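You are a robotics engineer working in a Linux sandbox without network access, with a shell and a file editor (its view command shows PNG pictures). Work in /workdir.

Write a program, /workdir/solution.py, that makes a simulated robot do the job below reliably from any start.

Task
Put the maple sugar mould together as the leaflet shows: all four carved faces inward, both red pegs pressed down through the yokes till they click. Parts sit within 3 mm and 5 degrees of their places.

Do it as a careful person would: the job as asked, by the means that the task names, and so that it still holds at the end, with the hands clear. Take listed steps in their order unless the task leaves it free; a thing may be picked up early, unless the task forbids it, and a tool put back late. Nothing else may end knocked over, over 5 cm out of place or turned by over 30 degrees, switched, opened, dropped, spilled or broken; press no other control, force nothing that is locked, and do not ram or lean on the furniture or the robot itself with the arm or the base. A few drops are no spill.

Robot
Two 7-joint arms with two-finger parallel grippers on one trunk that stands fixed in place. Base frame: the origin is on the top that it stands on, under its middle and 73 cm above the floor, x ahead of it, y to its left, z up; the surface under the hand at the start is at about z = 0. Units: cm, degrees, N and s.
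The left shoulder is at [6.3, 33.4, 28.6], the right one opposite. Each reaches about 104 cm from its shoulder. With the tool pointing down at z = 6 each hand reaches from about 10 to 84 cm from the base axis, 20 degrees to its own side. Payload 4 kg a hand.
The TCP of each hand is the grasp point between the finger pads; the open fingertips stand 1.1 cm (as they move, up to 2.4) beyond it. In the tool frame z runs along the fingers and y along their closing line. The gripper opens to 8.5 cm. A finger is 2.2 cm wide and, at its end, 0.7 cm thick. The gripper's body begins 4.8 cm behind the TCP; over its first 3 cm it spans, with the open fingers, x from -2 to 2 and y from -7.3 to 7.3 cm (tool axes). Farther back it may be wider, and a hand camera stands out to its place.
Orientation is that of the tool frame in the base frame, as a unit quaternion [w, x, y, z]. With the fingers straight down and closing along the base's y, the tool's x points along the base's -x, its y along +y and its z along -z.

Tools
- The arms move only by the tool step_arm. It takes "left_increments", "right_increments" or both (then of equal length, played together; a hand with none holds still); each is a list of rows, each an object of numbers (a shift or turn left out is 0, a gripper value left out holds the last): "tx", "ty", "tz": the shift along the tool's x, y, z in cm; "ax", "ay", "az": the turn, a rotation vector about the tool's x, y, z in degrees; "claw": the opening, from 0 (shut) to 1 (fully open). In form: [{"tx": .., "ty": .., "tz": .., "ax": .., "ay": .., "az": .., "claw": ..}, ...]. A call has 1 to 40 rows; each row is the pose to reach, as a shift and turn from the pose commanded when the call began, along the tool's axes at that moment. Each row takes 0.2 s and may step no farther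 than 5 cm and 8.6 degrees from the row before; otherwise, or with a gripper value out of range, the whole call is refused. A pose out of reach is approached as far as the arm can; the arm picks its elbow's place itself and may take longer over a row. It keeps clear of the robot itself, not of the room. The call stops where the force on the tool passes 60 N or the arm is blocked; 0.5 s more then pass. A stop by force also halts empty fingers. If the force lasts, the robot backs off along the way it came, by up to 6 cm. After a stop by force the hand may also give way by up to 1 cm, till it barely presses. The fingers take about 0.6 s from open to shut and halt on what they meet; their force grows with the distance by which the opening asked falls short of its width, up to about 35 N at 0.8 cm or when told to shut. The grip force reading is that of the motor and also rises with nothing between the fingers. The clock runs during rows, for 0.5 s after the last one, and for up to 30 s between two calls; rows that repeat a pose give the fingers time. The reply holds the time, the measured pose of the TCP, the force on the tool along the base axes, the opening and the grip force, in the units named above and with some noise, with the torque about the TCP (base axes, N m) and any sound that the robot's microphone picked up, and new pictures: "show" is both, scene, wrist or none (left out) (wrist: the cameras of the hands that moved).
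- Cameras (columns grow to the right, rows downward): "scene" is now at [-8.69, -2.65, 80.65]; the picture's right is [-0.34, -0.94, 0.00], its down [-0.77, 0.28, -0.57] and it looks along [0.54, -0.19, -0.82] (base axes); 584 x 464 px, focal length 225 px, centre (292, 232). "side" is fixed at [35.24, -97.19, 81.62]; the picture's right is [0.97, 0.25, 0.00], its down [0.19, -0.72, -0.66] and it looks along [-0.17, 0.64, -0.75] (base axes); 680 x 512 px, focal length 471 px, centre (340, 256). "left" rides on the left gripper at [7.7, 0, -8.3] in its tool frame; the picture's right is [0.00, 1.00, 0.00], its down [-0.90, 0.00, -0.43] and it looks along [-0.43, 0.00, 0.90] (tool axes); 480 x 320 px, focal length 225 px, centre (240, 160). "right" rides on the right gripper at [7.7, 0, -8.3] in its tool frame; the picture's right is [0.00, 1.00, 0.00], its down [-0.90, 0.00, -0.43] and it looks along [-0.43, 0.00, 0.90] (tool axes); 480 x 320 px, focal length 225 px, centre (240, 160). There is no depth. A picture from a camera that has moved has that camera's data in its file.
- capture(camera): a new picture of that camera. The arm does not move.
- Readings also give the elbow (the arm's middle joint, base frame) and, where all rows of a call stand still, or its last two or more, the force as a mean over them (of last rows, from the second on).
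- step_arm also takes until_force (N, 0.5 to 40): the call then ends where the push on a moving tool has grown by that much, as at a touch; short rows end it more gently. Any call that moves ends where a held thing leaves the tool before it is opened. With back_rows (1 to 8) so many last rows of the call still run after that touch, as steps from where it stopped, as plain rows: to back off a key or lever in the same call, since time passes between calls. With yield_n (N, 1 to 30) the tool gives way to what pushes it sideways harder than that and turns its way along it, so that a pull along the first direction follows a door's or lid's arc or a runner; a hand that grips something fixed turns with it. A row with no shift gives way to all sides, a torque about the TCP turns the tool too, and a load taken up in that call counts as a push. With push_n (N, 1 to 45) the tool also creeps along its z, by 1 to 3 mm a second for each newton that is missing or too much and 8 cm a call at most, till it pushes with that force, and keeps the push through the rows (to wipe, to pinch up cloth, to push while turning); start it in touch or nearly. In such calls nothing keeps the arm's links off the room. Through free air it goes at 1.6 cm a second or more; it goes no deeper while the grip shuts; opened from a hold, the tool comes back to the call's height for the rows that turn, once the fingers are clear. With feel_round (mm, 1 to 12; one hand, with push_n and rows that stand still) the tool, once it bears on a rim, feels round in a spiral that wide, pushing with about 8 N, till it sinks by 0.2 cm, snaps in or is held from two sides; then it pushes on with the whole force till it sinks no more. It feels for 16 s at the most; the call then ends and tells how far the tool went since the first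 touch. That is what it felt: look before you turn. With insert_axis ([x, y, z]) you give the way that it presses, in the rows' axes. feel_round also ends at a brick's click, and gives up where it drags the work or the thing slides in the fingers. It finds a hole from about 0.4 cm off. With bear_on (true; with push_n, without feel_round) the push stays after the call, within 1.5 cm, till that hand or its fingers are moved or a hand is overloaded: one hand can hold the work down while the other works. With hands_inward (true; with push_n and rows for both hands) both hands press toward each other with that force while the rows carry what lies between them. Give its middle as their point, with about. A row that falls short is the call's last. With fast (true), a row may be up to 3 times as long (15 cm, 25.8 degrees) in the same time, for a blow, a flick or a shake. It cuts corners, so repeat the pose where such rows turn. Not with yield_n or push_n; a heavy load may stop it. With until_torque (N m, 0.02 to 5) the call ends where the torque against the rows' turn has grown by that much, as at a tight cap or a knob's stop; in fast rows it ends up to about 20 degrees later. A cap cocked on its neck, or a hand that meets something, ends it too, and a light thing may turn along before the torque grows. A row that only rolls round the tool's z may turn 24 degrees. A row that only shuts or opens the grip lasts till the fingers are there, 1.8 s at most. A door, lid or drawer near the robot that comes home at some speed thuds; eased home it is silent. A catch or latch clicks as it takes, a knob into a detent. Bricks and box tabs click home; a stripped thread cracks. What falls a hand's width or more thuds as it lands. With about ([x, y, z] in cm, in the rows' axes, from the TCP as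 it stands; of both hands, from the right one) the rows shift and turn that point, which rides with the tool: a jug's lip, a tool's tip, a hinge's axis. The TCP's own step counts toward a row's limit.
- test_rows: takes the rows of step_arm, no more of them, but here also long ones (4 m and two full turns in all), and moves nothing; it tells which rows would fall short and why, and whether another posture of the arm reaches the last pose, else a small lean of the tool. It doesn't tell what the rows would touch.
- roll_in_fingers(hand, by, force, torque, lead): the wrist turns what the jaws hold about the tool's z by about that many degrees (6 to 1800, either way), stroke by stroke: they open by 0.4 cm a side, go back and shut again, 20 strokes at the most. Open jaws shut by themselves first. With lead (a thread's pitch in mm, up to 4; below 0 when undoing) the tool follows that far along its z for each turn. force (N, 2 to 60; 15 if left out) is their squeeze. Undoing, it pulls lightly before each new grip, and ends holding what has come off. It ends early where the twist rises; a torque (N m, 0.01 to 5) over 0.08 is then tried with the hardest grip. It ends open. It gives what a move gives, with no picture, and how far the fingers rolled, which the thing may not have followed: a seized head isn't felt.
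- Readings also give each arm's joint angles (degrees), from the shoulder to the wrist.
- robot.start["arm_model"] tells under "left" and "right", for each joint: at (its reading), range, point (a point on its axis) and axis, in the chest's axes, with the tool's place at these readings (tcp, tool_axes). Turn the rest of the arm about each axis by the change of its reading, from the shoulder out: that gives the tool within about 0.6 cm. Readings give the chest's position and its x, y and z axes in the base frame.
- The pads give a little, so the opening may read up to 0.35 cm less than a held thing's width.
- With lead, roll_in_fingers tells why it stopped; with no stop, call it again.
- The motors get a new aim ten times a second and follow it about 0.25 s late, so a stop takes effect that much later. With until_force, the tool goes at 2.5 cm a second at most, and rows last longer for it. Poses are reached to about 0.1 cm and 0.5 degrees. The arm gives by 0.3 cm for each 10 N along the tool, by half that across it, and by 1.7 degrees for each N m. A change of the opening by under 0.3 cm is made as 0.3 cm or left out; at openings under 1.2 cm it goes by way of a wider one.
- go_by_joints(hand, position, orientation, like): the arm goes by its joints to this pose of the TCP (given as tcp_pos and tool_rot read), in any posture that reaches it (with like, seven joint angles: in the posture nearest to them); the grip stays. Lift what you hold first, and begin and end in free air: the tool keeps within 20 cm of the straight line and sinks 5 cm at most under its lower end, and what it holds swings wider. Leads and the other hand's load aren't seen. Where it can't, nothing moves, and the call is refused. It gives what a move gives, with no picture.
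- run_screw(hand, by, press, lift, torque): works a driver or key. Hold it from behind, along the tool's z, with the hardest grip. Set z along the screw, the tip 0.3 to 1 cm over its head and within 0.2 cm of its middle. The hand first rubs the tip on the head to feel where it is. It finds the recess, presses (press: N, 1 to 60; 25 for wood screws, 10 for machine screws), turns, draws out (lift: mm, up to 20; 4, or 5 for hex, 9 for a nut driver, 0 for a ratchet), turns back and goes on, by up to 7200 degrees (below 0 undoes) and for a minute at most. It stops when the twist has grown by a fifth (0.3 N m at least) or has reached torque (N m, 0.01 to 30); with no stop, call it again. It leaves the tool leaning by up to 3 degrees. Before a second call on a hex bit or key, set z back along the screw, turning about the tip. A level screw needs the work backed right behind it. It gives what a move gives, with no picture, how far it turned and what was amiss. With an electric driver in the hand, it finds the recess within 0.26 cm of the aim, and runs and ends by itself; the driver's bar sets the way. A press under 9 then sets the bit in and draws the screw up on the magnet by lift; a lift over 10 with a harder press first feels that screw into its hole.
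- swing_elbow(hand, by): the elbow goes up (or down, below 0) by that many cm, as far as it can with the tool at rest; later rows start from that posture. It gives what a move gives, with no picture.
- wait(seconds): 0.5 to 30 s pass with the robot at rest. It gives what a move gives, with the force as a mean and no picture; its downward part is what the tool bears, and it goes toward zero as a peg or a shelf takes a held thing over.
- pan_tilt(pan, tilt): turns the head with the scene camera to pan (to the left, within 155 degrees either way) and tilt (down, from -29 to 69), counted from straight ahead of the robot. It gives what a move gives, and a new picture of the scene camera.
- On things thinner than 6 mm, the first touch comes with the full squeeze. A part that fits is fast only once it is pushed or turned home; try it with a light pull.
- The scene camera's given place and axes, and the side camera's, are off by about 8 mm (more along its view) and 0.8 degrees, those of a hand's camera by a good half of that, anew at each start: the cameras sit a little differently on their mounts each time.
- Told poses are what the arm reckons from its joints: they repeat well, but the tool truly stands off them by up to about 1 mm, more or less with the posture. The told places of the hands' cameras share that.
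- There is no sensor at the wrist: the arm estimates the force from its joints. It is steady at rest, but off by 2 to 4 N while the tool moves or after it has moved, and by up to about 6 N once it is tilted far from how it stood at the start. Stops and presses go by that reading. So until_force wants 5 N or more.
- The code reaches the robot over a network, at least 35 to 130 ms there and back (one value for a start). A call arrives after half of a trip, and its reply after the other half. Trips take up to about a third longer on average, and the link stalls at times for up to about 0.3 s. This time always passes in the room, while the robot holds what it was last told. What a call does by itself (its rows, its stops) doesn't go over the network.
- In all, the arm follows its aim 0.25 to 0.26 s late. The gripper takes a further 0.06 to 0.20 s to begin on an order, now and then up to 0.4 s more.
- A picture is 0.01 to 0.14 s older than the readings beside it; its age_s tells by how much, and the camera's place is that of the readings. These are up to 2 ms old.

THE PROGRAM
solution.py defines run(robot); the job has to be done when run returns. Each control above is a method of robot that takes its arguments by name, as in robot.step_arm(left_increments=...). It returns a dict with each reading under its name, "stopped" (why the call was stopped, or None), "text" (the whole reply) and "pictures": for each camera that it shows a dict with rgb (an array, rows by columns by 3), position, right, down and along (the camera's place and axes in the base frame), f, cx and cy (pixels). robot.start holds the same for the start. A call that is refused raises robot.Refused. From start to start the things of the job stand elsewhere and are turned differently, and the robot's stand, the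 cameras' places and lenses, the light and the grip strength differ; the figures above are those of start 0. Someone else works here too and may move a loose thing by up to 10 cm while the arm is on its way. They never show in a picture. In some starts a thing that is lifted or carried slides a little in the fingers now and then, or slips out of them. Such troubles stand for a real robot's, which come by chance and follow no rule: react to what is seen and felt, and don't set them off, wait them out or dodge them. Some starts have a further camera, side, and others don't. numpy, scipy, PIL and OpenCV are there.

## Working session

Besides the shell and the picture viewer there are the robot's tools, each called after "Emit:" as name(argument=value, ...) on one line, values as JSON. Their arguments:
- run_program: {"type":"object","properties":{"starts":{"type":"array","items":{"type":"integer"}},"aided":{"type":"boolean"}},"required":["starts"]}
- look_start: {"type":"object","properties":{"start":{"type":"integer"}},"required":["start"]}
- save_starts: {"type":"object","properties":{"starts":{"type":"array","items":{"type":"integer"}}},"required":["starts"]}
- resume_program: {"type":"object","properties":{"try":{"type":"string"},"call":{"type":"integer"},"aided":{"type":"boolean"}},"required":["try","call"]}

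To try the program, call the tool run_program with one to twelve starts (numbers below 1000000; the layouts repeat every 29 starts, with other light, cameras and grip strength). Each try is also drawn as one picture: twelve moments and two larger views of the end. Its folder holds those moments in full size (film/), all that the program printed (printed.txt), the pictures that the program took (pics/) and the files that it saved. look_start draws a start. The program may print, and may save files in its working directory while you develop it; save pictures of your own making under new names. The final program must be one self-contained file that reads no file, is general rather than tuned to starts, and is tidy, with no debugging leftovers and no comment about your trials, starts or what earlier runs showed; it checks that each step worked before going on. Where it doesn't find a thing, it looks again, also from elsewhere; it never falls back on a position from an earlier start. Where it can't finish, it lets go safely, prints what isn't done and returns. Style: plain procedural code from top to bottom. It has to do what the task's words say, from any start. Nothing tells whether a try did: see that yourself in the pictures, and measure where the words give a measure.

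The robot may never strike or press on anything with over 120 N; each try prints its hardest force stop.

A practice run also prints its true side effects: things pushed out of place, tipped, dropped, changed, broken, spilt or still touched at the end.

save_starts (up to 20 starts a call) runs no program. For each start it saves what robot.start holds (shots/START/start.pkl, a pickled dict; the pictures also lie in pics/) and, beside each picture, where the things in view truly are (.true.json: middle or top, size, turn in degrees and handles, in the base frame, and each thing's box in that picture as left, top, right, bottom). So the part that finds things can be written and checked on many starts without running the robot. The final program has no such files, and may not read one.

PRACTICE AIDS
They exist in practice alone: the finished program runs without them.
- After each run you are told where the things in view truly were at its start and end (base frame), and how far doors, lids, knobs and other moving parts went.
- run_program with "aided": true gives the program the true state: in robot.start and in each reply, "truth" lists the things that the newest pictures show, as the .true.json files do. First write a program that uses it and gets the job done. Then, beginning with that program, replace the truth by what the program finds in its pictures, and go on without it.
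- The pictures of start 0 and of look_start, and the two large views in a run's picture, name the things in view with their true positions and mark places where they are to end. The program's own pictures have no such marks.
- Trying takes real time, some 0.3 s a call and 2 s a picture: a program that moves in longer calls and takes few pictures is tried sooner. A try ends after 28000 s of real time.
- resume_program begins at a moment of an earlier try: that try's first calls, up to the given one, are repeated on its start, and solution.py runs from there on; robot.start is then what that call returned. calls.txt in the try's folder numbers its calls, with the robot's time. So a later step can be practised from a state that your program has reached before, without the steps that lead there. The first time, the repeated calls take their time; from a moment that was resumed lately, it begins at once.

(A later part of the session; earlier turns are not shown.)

```bash
cd /workdir; cat src/2_shapes.py src/5_look.py
```

```text
# ---------------------------------------------------------------- shapes
# Each shape stands on its own z = 0. Carved faces look along their own -y.

def box(x, y, z):
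    """A convex solid is a list of planes: outward normal and distance."""
    return np.c_[np.r_[np.eye(3), -np.eye(3)], [x[1], y[1], z[1], -x[0], -y[0], -z[0]]]


def loop(corners):
    corners = [tuple(corner) for corner in corners]
    return list(zip(corners, corners[1:] + corners[:1]))


def oblong(x, y, z):
    return loop([(x[0], y[0], z), (x[1], y[0], z), (x[1], y[1], z), (x[0], y[1], z)])


def around(count):
    angles = np.arange(count) * 2 * np.pi / count
    return np.c_[np.cos(angles), np.sin(angles), np.zeros(count)]


def ring(centre, radius):
    count = 16 if radius < 0.5 else 40
    return loop(centre + around(count) * radius * (1 + 3.3 / count ** 2))


def cone(low, high, low_radius, high_radius):
    slope = (high_radius - low_radius) / (high - low)
    walls = np.c_[around(12)[:, :2], np.full(12, -slope), np.full(12, 0.96 * (low_radius - slope * low))]
    return np.r_[walls, [[0, 0, 1, high], [0, 0, -1, -low]]]


def is_hidden(points, eye, solids):
    """Tells for each point whether a solid stands between it and the eye."""
    height = np.einsum("nk,spk->nsp", points, solids[..., :3]) - solids[..., 3] + 0.02
    climb = np.einsum("nk,spk->nsp", eye - points, solids[..., :3]) + 1e-9
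    share = -height / climb
    return (np.where(climb < 0, share, 0).max(axis=2) < np.where(climb > 0, share, 1).min(axis=2)).any(axis=1)


def is_inside(points, solids, depth=0.0):
    return (np.einsum("nk,spk->nsp", points, solids[..., :3]) < solids[..., 3] - depth).all(axis=2).any(axis=1)


def along_edges(edges, spacing):
    """Points on edges, with each one's direction and the number of its edge."""
    points, ways, numbers = [], [], []
    for number, (first, second) in enumerate(np.array(edges, float)):
        count = max(1, int(np.linalg.norm(second - first) / spacing))
        points.append(first + np.arange(1, count + 1)[:, None] / (count + 1) * (second - first))
        ways.append(np.tile(unit(second - first), (count, 1)))
        numbers.append(np.full(count, number))
    return np.concatenate(points), np.concatenate(ways), np.concatenate(numbers)


def shape(size, edges, solids, cones=(), bulk=None, spacing=0.2):
    size = np.array(size, float)
    solids = list(solids) + [cone(*numbers) for numbers in cones]
    planes = max(map(len, solids))
    solids = np.array([np.resize(solid, (planes, 4)) for solid in solids])
    body = grid(*(np.linspace(-1, 1, int(length / 1.2) + 2) * length / 2 for length in size)) + [0, 0, size[2] / 2]
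    skin = along_edges(edges, 1.0)[0]
    return {"size": size, "edges": along_edges(edges, spacing), "solids": solids, "cones": cones,
            "skin": np.r_[skin, body[is_inside(body, solids, -0.01)]],
            "bulk": bulk or [(pose((0, 0, size[2] / 2)), size / 2, 0)]}


def base_shape():
    edges = oblong((-11, 11), (-5.5, 5.5), 2.2) + oblong((-11, 11), (-5.5, 5.5), 0)
    solids = [box((-11, 11), (-5.5, 5.5), (0, 1.4)), box((-11, 11), (-2.6, 2.6), (0, 2.2))]
    for s in (1, -1):
        edges += ring((7.5 * s, 0, 2.2), 0.44)
        edges += oblong((-10.05, 10.05), (2.6 * s, 4.2 * s), 2.2) + oblong((-10.05, 10.05), (2.6 * s, 4.2 * s), 1.4)
        solids += [box((-11, 11), sorted((4.2 * s, 5.5 * s)), (0, 2.2)),
                   box(sorted((10.05 * s, 11 * s)), (-5.5, 5.5), (0, 2.2))]
    return shape((22, 11, 2.2), edges, solids, spacing=0.3)


def side_shape():
    half_top = [(6.45, 0.75), (6.45, -0.75), (5.75, -0.75), (5.75, -0.25), (4.25, -0.25), (4.25, -0.75)]
    edges = loop([(x, y, 6.6) for x, y in half_top] + [(-x, y, 6.6) for x, y in half_top[::-1]])
    edges += oblong((-10, 10), (-0.75, 0.75), 0)
    solids = [box((-4.25, 4.25), (-0.75, 0.75), (0, 6.6)), box((-6.45, 6.45), (-0.25, 0.75), (0, 6.6))]
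    for s in (1, -1):
        edges += oblong((8.55 * s, 10 * s), (-0.75, 0.75), 6.6) + oblong((6.45 * s, 8.55 * s), (-0.75, 0.75), 5.6)
        edges += [((x * s, y, low), (x * s, y, 6.6))
                  for x, low in ((10, 0.3), (8.55, 5.6), (6.45, 5.6)) for y in (0.75, -0.75)]
        edges += [((x * s, -0.75, 0.3), (x * s, -0.75, 6.6)) for x in (4.25, 5.75)]
        solids += [box(sorted((a * s, b * s)), (-0.75, 0.75), (0, top))
                   for a, b, top in ((5.75, 6.45, 6.6), (5.75, 10, 5.6), (8.55, 10, 6.6))]
    return shape((20, 1.5, 6.6), edges, solids)


def end_shape():
    outline = [(-3.1, 0), (-3.1, 5.8), (-1.4, 7.8), (1.4, 7.8), (3.1, 5.8), (3.1, 0)]
    edges = [edge for y in (0.7, -0.7) for edge in loop([(x, y, z) for x, z in outline])]
    edges += [((x, -0.7, z), (x, 0.7, z)) for x, z in outline]
    slope = unit(np.array([2.0, 0, 1.7]))
    slopes = [[s * slope[0], 0, slope[2], slope @ (3.1, 0, 5.8)] for s in (1, -1)]
    return shape((6.2, 1.4, 7.8), edges, [np.r_[box((-3.1, 3.1), (-0.7, 0.7), (0, 7.8)), slopes]],
                 bulk=[(pose((0, 0, top / 2)), np.array([x, 0.7, top / 2]), 0)
                       for x, top in ((3.1, 6.1), (2.7, 6.7), (2.2, 7.3), (1.7, 7.8))])


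def yoke_shape():
    half = [(5.6, 3), (5.6, 0), (4.2, 0), (4.2, 1), (2.6, 1), (2.6, 0)]
    outline = half + [(-x, z) for x, z in half[::-1]]
    edges = [edge for y in (1, -1) for edge in loop([(x, y, z) for x, z in outline])]
    edges += [((x, -1, z), (x, 1, z)) for x, z in outline] + ring((0, 0, 3), 0.44) + ring((0, 0, 0), 0.44)
    solids = [box(x, (-1, 1), (low, 3))
              for x, low in (((-5.6, 5.6), 1), ((-2.6, 2.6), 0), ((4.2, 5.6), 0), ((-5.6, -4.2), 0))]
    return shape((11.2, 2, 3), edges, solids)


def peg_shape():
    edges = ring((0, 0, 9.5), 0.7) + ring((0, 0, 9.2), 1.0) + ring((0, 0, 7.7), 1.0) + ring((0, 0, 0.12), 0.27)
    bulk = [(pose((0, 0, 8.6)), np.array([0, 0, 0.9]), 1.0), (pose((0, 0, 3.85)), np.array([0, 0, 3.85]), 0.4)]
    return shape((2, 2, 9.5), edges, [], [(0.35, 7.7, 0.4, 0.4), (7.7, 9.2, 1.0, 1.0)], bulk)


def block_shape():
    edges = oblong((-4.5, 4.5), (-2.2, 2.2), 3.2) + oblong((-4.5, 4.5), (-2.2, 2.2), 0)
    edges += [((x, y, 0), (x, y, 3.2)) for x in (-4.5, 4.5) for y in (-2.2, 2.2)]
    return shape((9, 4.4, 3.2), edges, [box((-4.5, 4.5), (-2.2, 2.2), (0, 3.2))], spacing=0.3)


def vessel_shape(height, foot, rim, spout=0.0):
    bulk = [(pose((0, 0, height * (low + high) / 2)), np.array([0, 0, height * (high - low) / 2]),
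             foot + (rim - foot) * high + more) for low, high, more in ((0, 0.3, 0), (0.3, 0.7, 0), (0.7, 1, spout))]
    edges = ring((0, 0, height), rim) + ring((0, 0, 0), foot)
    return shape((2 * rim, 2 * rim, height), edges, [], [(0, height, foot, rim)], bulk, 0.5)


def leaflet_shape():
    """A sheet that faces its own -y and leans back on a stand; its dark plan of the mould helps to find it."""
    lean, length = pose((0, -9.6, 0.2), (-30, 0, 0)), 30.3
    edges = loop(apply(lean, [(-21, 0, 0), (21, 0, 0), (21, 0, length), (-21, 0, length)]))
    edges += 3 * loop(apply(lean, [(5.8, 0, 3.1), (19.5, 0, 3.1), (19.5, 0, 10.2), (5.8, 0, 10.2)]))
    front = -lean[:3, 1]
    wedge = np.r_[box((-21, 21), (-9.6, 5.6), (-1, 26.5)), [[*front, front @ lean[:3, 3]]]]
    bulk = [(lean @ pose((0, 5, length / 2)), np.array([21, 5, length / 2]), 0),
            (pose((0, 5, 10)), np.array([21.0, 5, 10]), 0)]
    return shape((42, 19.3, 26.5), edges, [wedge], bulk=bulk, spacing=1.0)


SHAPES = {"base": base_shape(), "side": side_shape(), "end": end_shape(), "yoke": yoke_shape(),
          "peg": peg_shape(), "block": block_shape(), "tumbler": vessel_shape(10.5, 2.7, 3.6),
          "pitcher": vessel_shape(19, 5.0, 6.2, 1.5), "leaflet": leaflet_shape()}


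def farthest(kind, first, second):
    """How far a point of a shape moves at the most between two poses."""
    skin = SHAPES[kind]["skin"]
    return np.linalg.norm(apply(first, skin) - apply(second, skin), axis=1).max()


# A peg: the height of its head's middle, its shaft's width, and how high it stands in its place till it is pressed.
HEAD, SHAFT, PROUD = 8.6, 0.8, 0.6

# Where the parts belong, in the base's own frame and in the order of the work.
PLACES = {"side": [pose((0, 3.4, 1.4)), pose((0, -3.4, 1.4), (0, 0, 180))],
          "end": [pose((5, 0, 2.2), (0, 0, -90)), pose((-5, 0, 2.2), (0, 0, 90))],
          "yoke": [pose((x, 0, 6), (0, 0, 90)) for x in (7.5, -7.5)],
          "peg": [pose((x, 0, 1.3)) for x in (7.5, -7.5)]}



# ---------------------------------------------------------------- looking round

SURVEY = [(36, 10, 0, 15), (16, 10, 20, 0), (26, 20, 90, 0), (30, 10, 180, -5), (34, 48, 180, -5), (22, 8, -90, -5),
          (26, 50, -90, -12), (34, 42, -15, 12)]
HIGH = 35
# A fit tells something about a thing only if so many of its edge points were in sight.
SEEN = 60
LOOSE = {"side": 2, "block": 1, "end": 2, "yoke": 2}
BYSTANDERS = {"tumbler": 3, "pitcher": 1, "leaflet": 1}


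def of_kind(*kinds):
    return [thing for thing in STATE["things"] if thing["kind"] in kinds]


def loose_ones(*kinds):
    return [thing for thing in of_kind(*kinds) if thing["place"] is None and not thing["hand"]]


def placed_parts():
    return [thing for thing in STATE["things"] if thing["place"] is not None]


def held_parts():
    return [thing for thing in STATE["things"] if thing["hand"]]


def middle_of(thing):
    return apply(thing["pose"], (0, 0, SHAPES[thing["kind"]]["size"][2] / 2))


def is_fallen(part):
    return part["pose"][2, 2] < 0.98 or part["pose"][2, 3] > 0.9


def is_on_mould(part):
    skin = apply(inverse(base_pose()) @ part["pose"], SHAPES[part["kind"]]["skin"])
    return (np.abs(skin[:, :2]) < SHAPES["base"]["size"][:2] / 2 + 0.3).all(axis=1).any()


def forget(things):
    STATE["things"] = [thing for thing in STATE["things"] if not any(thing is other for other in things)]


def base_pose():
    return of_kind("base")[0]["pose"]


def free_places(kind):
    return [place for place in PLACES[kind] if not any(part["place"] is place for part in placed_parts())]


def high_pose(hand, x, y, yaw, tilt):
    """A pose high above the table, given for the left hand and mirrored for the right one."""
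    mirror = 1 if hand == "left" else -1
    return pointing_down((x, mirror * y, HIGH), mirror * yaw, tilt)


def park(hand):
    return np.abs(joints(hand) - STATE["park"][hand]).max() < 3 or travel(hand, STATE["park"][hand])


def is_holding(hand):
    return any(part["hand"] == hand for part in held_parts())


def make_room(hand):
    """Parks the other hand unless it holds a part; this one goes first if it is in the way."""
    other = other_hand(hand)
    return is_holding(other) or park(other) or park(hand) and park(other)


def open_wide(hand):
    if width(hand) < FULL_OPENING - 1:
        set_opening(hand, FULL_OPENING)


def get_ready(robot):
    STATE.update(robot=robot, reading=robot.start, things=[], askew={hand: np.eye(4) for hand in HANDS},
                 mount={}, park={}, doubted=[], shunned=[], cramped=[], spots=[], random=np.random.default_rng(0))
    read_arm_models(robot.start)
    for hand in HANDS:
        STATE["mount"][hand] = inverse(tool_pose(hand)) @ camera_pose(robot.start["pictures"][hand])
        postures = postures_for(hand, high_pose(hand, 30, 50, -15, 0))
        STATE["park"][hand] = postures[strain(hand, postures).argmin()]
        move(hand, raised(tool_pose(hand), max(0, HIGH - tool_pose(hand)[2, 3])))
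    STATE["bounds"] = {hand: robot_obstacles(hand, STATE["park"][other_hand(hand)]) + surroundings()[1:] for hand in HANDS}


def survey():
    """Pictures of the whole table; a hand that holds a part stays where it is."""
    views = []
    for hand in HANDS:
        if is_holding(hand):
            views.append(look(hand))
            continue
        make_room(hand)
        mounts = []
        for place in SURVEY:
            if go_to(hand, high_pose(hand, *place)):
                open_wide(hand)
                views.append(look(hand))
                mounts.append(twist(inverse(tool_pose(hand)) @ views[-1]["told"]))
        if mounts and not STATE["things"]:
            STATE["mount"][hand] = pose(*np.mean(mounts, axis=0).reshape(2, 3))
    return views


def viewpoints(hand, point, yaw, distance, slant, turns=(0, -30, 30)):
    """Costs and postures for a picture of a point from that far off, looking about toward yaw."""
    options = []
    for turn, lean in itertools.product(turns, (0, -15, 15)):
        tool = pointing_down((0, 0, 0), yaw + turn, slant + lean - 25)
        camera = tool @ STATE["mount"][hand]
        tool[:3, 3] = point - distance * camera[:3, 2] - camera[:3, 3]
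        postures = ranked_postures(hand, tool, 3.0)[:1]
        options += [(strain(hand, postures)[0] + abs(lean) + turn ** 2 / 100
                     + 0.1 * np.abs(posture - joints(hand)).sum(), posture) for posture in postures]
    return options


def take_viewpoint(hand, options):
    """Goes to the cheapest viewpoint that there is a way to, with the fingers out of the picture's middle."""
    open_wide(hand)
    return any(travel(hand, posture) for _, posture in sorted(options, key=lambda option: option[0])[:10])


def look_at(hand, point, yaw, distance, slant):
    """A list with one picture of a point; empty if there is no way."""
    if not is_holding(hand) and make_room(hand) and take_viewpoint(hand, viewpoints(hand, point, yaw, distance, slant)):
        return [look(hand)]
    return []


def watch(thing, drop):
    """Brings the free hand to where its camera sees the face of a held part all the way down."""
    worker, hand = thing["hand"], other_hand(thing["hand"])
    tool = tool_pose(worker)
    obstacles = robot_obstacles(hand, follow(worker, joints(worker), raised(tool, -drop), 8)[0][0])
    point = apply(tool @ thing["held"], (0, 0, SHAPES[thing["kind"]]["size"][2] / 2)) - [0, 0, 0.6 * drop]
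    options = []
    for turn, distance in itertools.product((0, 180), (29, 36, 44)):
        for cost, posture in viewpoints(hand, point, heading(tool[:3, 1]) + turn, distance, 60, range(-60, 61, 20)):
            camera = (forward(hand, posture)[0][0] @ STATE["mount"][hand])[:3, 3]
            sight = np.linspace(camera, point + 13 * unit(camera - point), 12)
            if clearance(hand, [posture], carried_balls(hand), obstacles)[0] > 2 \
                    and distance_to(obstacles[:-1] + thing_obstacles(), sight).min() > 0:
                options.append((cost + 2 * distance + 60 * (camera[0] < 8), posture))
    note("watch", len(options), min([option[0] for option in options] + [999]))
    return take_viewpoint(hand, options)


def look_round(point, distance=31, hands=HANDS):
    """Close pictures of a point from all round, each time from other sides."""
    start = STATE["random"].uniform(0, 360)
    return [view for k, hand in enumerate(hands) for yaw in (0, 120, 240)
            for view in look_at(hand, point, start + yaw + 60 * k, distance, 30)]


def hands_near(point):
    """Both hands, the nearer one first."""
    return HANDS if point[1] > 0 else HANDS[::-1]


def find_carving(thing, views=()):
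    """Turns a part's pose end for end if need be, so that its carved face looks along its -y."""
    views, face = list(views), thing["pose"][:3, 1]
    point = middle_of(thing)
    votes = carving_votes(views, thing)
    if abs(face[2]) > 0.6:
        votes = votes if abs(votes[1] - votes[0]) > 0.05 else [face[2], -face[2]]
    else:
        for distance, sign in itertools.product((36, 46), (1, -1)):
            if max(votes) > 0.25 and min(votes) <= 0:
                break
            yaw, hands = heading(sign * face), hands_near(point)
            close = look_at(hands[0], point, yaw, distance, 40) or look_at(hands[1], point, yaw, distance, 40)
            fit(close, [(thing, NUDGED)])
            views += close
            votes = carving_votes(views, thing)
        thing["faced"] = abs(votes[1] - votes[0]) > 0.1
    note("carving", thing["kind"], np.array(votes), len(views))
    if votes[1] > votes[0]:
        thing["pose"] = thing["pose"] @ pose(turn=(0, 0, 180))


def fit_mould(views, more=()):
    """Fits the base, the parts that sit in it and any further movers to pictures."""
    base, = of_kind("base")
    for last, reaches in enumerate(((5, 4, 3, 2, 1.5), (3, 2, 1.5))):
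        for part in placed_parts():
            proud = PROUD * (part["kind"] == "peg" and not part["clicked"])
            part["pose"] = raised(base["pose"] @ part["place"], proud)
        fit(views, [(base, NUDGED)] + last * ([(part, SEATED) for part in placed_parts()] + list(more)), reaches)


def follow_base(views):
    """Fits the mould from several starts along its length, since its long edges meet the pictures at any of them."""
    base, = of_kind("base")
    start, fits = base["pose"], []
    nearest = sorted(views, key=lambda view: np.linalg.norm(eye(view)[:3, 3] - start[:3, 3]))[:6]
    for along in 0.6 * np.arange(-4, 5):
        base["pose"] = start @ pose((along, 0, 0))
        fit_mould([dict(view) for view in nearest])
        matches, counts = np.array([(part["match"], part["count"]) for part in [base] + placed_parts()]).T
        fits.append((matches @ counts / (counts.sum() + SEEN) + 0.05 * (along == 0), base["pose"]))
    merit, base["pose"] = max(fits, key=lambda entry: entry[0])
    if gap(start, base["pose"])[0] > 0.35: note("BASE MOVED", twist(inverse(start) @ base["pose"]), merit, fits[4][0])
    fit_mould(views)
    return merit


def is_seated(kind, frame, place):
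    """Tells whether a part at this pose sits at a place of the mould, rather than on its rim or beside it."""
    seat = base_pose() @ place
    if kind == "peg":
        x, y, z = apply(inverse(seat) @ frame, (0, 0, HEAD))
        return np.hypot(x, y) < 0.5 and z < HEAD + 1.3
    return farthest(kind, nearest_twin(frame, seat), seat) < 0.55


def refind_mould(views):
    """Follows the base if it was moved, and drops the parts that no longer sit in it; tells whether it was seen well."""
    base, = of_kind("base")
    fits = [(follow_base(views), base["pose"])]
    if base["match"] < 0.6:
        known = STATE["things"]
        STATE["things"] = held_parts()
        found = search(views, "base", area_round(base["pose"], 25), wanted=2)
        STATE["things"] = known
        for other in found:
            base["pose"] = nearest_twin(other["pose"], fits[0][1])
            fits.append((follow_base(views), base["pose"]))
        base["pose"] = max(fits, key=lambda entry: entry[0])[1]
        fit_mould(views)
    newest = [kind for kind in PLACES if len(free_places(kind)) < 2][-1:]
    for part in placed_parts():
        if part["kind"] in newest + ["end"] and part["kind"] != "peg" and part["count"] > SEEN:
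            seated, match = part["pose"], part["match"]
            fits = []
            for height, tilt in ((0, 0), (0.8, 0), (0.4, 4), (0.4, -4)):
                part["pose"] = seated @ pose((0, 0, height), (0, tilt, 0))
                fit([dict(view) for view in views], [(part, ANYHOW)])
                fits.append((part["match"], part["pose"]))
            best, part["pose"] = max(fits, key=lambda entry: entry[0])
            note("seated?", part["kind"], twist(inverse(base["pose"] @ part["place"]) @ part["pose"]), match, best, part["count"])
            if match < 0.35 or best > match + 0.12 and not is_seated(part["kind"], part["pose"], part["place"]):
                part["place"] = None
            else:
                part["pose"] = seated
                if part["kind"] in CARVED and carving_votes(views, part)[1] > 0.25:
                    note("FACES OUT", carving_votes(views, part))
                    part.update(pose=seated @ pose(turn=(0, 0, 180)), place=None)
    return base["match"] > 0.55


def refind_loose(views, kind):
    """Finds the loose things of a kind afresh: where they were, upright, fallen over, or fallen into the mould."""
    guesses = [thing for thing in loose_ones(kind) if thing["count"] > SEEN]
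    forget(guesses)
    wanted = LOOSE[kind] - len(of_kind(kind))

    def sure_ones():
        return [thing for thing in best_of(guesses, wanted) if thing["match"] > 0.75]

    if len(sure_ones()) < wanted:
        guesses += search(views, kind, wanted=wanted)
    if len(sure_ones()) < wanted and STATE["spots"] and kind in PLACES:
        guesses += [fitted(views, kind, base_pose() @ place, ANYHOW) for place in free_places(kind)]
        for tipped in ((90, 0, 0), (0, 90, 0), (180, 0, 0)):
            guesses += search(views, kind, wanted=wanted, loose=ANYHOW, tipped=tipped)
        for point in STATE["spots"][-2:][::-1] + [base_pose()[:3, 3]]:
            known = sure_ones()
            if len(known) < wanted:
                STATE["things"] += known
                guesses += search_tumbled(views, kind, point)
                forget(known)
    note("found", kind, [(round(t["match"], 2), int(t["count"]), twist(t["pose"]).round(1).tolist()) for t in best_of(guesses, wanted + 1)])
    STATE["things"] += [thing for thing in best_of(guesses, wanted) if thing["match"] > 0.5]


def refind_pegs(views):
    """Finds the pegs by their red heads: in the mould, in their block, or fallen."""
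    clicked = [peg["place"] for peg in of_kind("peg") if peg["clicked"]]
    forget([peg for peg in of_kind("peg") if not peg["hand"]
            and sum(is_in_sight(view, apply(peg["pose"], [(0, 0, HEAD)]), [])[0] for view in views) > 3])
    holes = [base_pose() @ place for place in PLACES["peg"]]
    holes += [block["pose"] @ pose((x, 0, 0.6)) for block in of_kind("block") for x in (-2.5, 2.5)]
    bystanders = thing_obstacles(of_kind("base", "pitcher", *LOOSE))
    for head in red_heads(views):
        known = [apply(peg["pose"], (0, 0, HEAD)) for peg in of_kind("peg") if not peg["hand"]]
        if len(of_kind("peg")) < 2 and distance_to(bystanders, head) > 0.5 \
                and all(np.linalg.norm(head - other) > 1.5 for other in known):
            hole = min(holes, key=lambda hole: np.linalg.norm(hole[:2, 3] - head[:2]))
            if np.linalg.norm(hole[:2, 3] - head[:2]) < 0.7 and head[2] > 8:
                rise = head[2] - hole[2, 3] - HEAD
                peg = new_thing("peg", raised(hole, rise if rise > 0.7 else 0))
            else:
                peg = fallen_peg(views, head)
                if peg["match"] < 0.55:
                    continue
            note("found peg", head, twist(peg["pose"]), peg["match"])
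            STATE["things"].append(peg)
    for peg in of_kind("peg"):
        peg["clicked"] = any(is_seated("peg", peg["pose"], place) for place in clicked) and not peg["hand"]


def known_breadth():
    """From where to where along y there surely is table: as far as the arms' columns and the things stand on it."""
    ys = [STATE["arm"][hand]["shoulder"][1] + side * COLUMN for hand in HANDS for side in (-1, 1)]
    for thing in STATE["things"]:
        if thing["match"] > 0.6:
            ys += list(apply(thing["pose"], SHAPES[thing["kind"]]["skin"])[:, 1])
    return min(ys), max(ys)


def take_stock(views):
    """Brings all that is known into line with these pictures."""
    first = not STATE["spots"]
    refind_mould(views)
    for thing in loose_ones(*LOOSE, *BYSTANDERS):
        forget([thing])
        again = fitted(views, thing["kind"], thing["pose"], STANDING)
        if again["count"] <= SEEN or again["match"] > (0.15 if thing["kind"] == "pitcher" else 0.4):
            STATE["things"].append(again if again["count"] > SEEN else thing)
    for kind, count in BYSTANDERS.items():
        if len(of_kind(kind)) < count:
            STATE["things"] += search(views, kind, BACK_ROW, wanted=count - len(of_kind(kind)))
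    for kind in LOOSE:
        refind_loose(views, kind)
        fit(views, [(thing, NUDGED) for thing in loose_ones("base", *LOOSE)], calibrate=first)
    refind_pegs(views)
    if first:
        STATE["breadth"] = known_breadth()
    for kind in PLACES:
        for part, place in itertools.product(loose_ones(kind), free_places(kind)):
            if is_seated(kind, part["pose"], place):
                part["pose"] = nearest_twin(part["pose"], base_pose() @ place)
                if kind not in CARVED or carving_votes(views, part)[1] < 0.2:
                    part.update(place=place, faced=True)


def is_all_found():
    """Tells whether all parts are known, and the fallen ones surely."""
    doubtful = [part for part in loose_ones("side", "end", "yoke") if is_fallen(part) and part["match"] < 0.7]
    return not doubtful and all(len(of_kind(kind)) == 2 for kind in PLACES)


def find_everything():
    """Looks over the table, then closely at the base and at what has fallen; tells whether there is a base."""
    views = survey()
    if not of_kind("base"):
        base = calibrate(views)
        if base is None:
            return False
        STATE["things"].append(base)
    take_stock(views)
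    for distance in (31, 27, 38):
        views += look_round(base_pose()[:3, 3], distance)
        doubtful = [middle_of(part) * [1, 1, 0] for part in loose_ones(*PLACES) if is_fallen(part)]
        for spot in doubtful + STATE["spots"][-1:] * (not is_all_found()):
            if np.linalg.norm(spot - base_pose()[:3, 3]) > 12:
                views += look_round(spot, distance, hands_near(spot)[:1])
        take_stock(views)
        if is_all_found():
            break
    for thing in loose_ones(*CARVED):
        find_carving(thing, views)
    return True


def is_as_known(things, least):
    """Tells whether the last fit met these things, as far as it saw them. No pose is doubted twice."""
    for thing in things:
        if thing["count"] > SEEN and thing["match"] < least \
                and all(gap(thing["pose"], frame)[0] > 0.5 for frame in STATE["doubted"]):
            note("DOUBT", thing["kind"], thing["match"], thing["count"])
            STATE["doubted"].append(thing["pose"])
            return False
    return True
```

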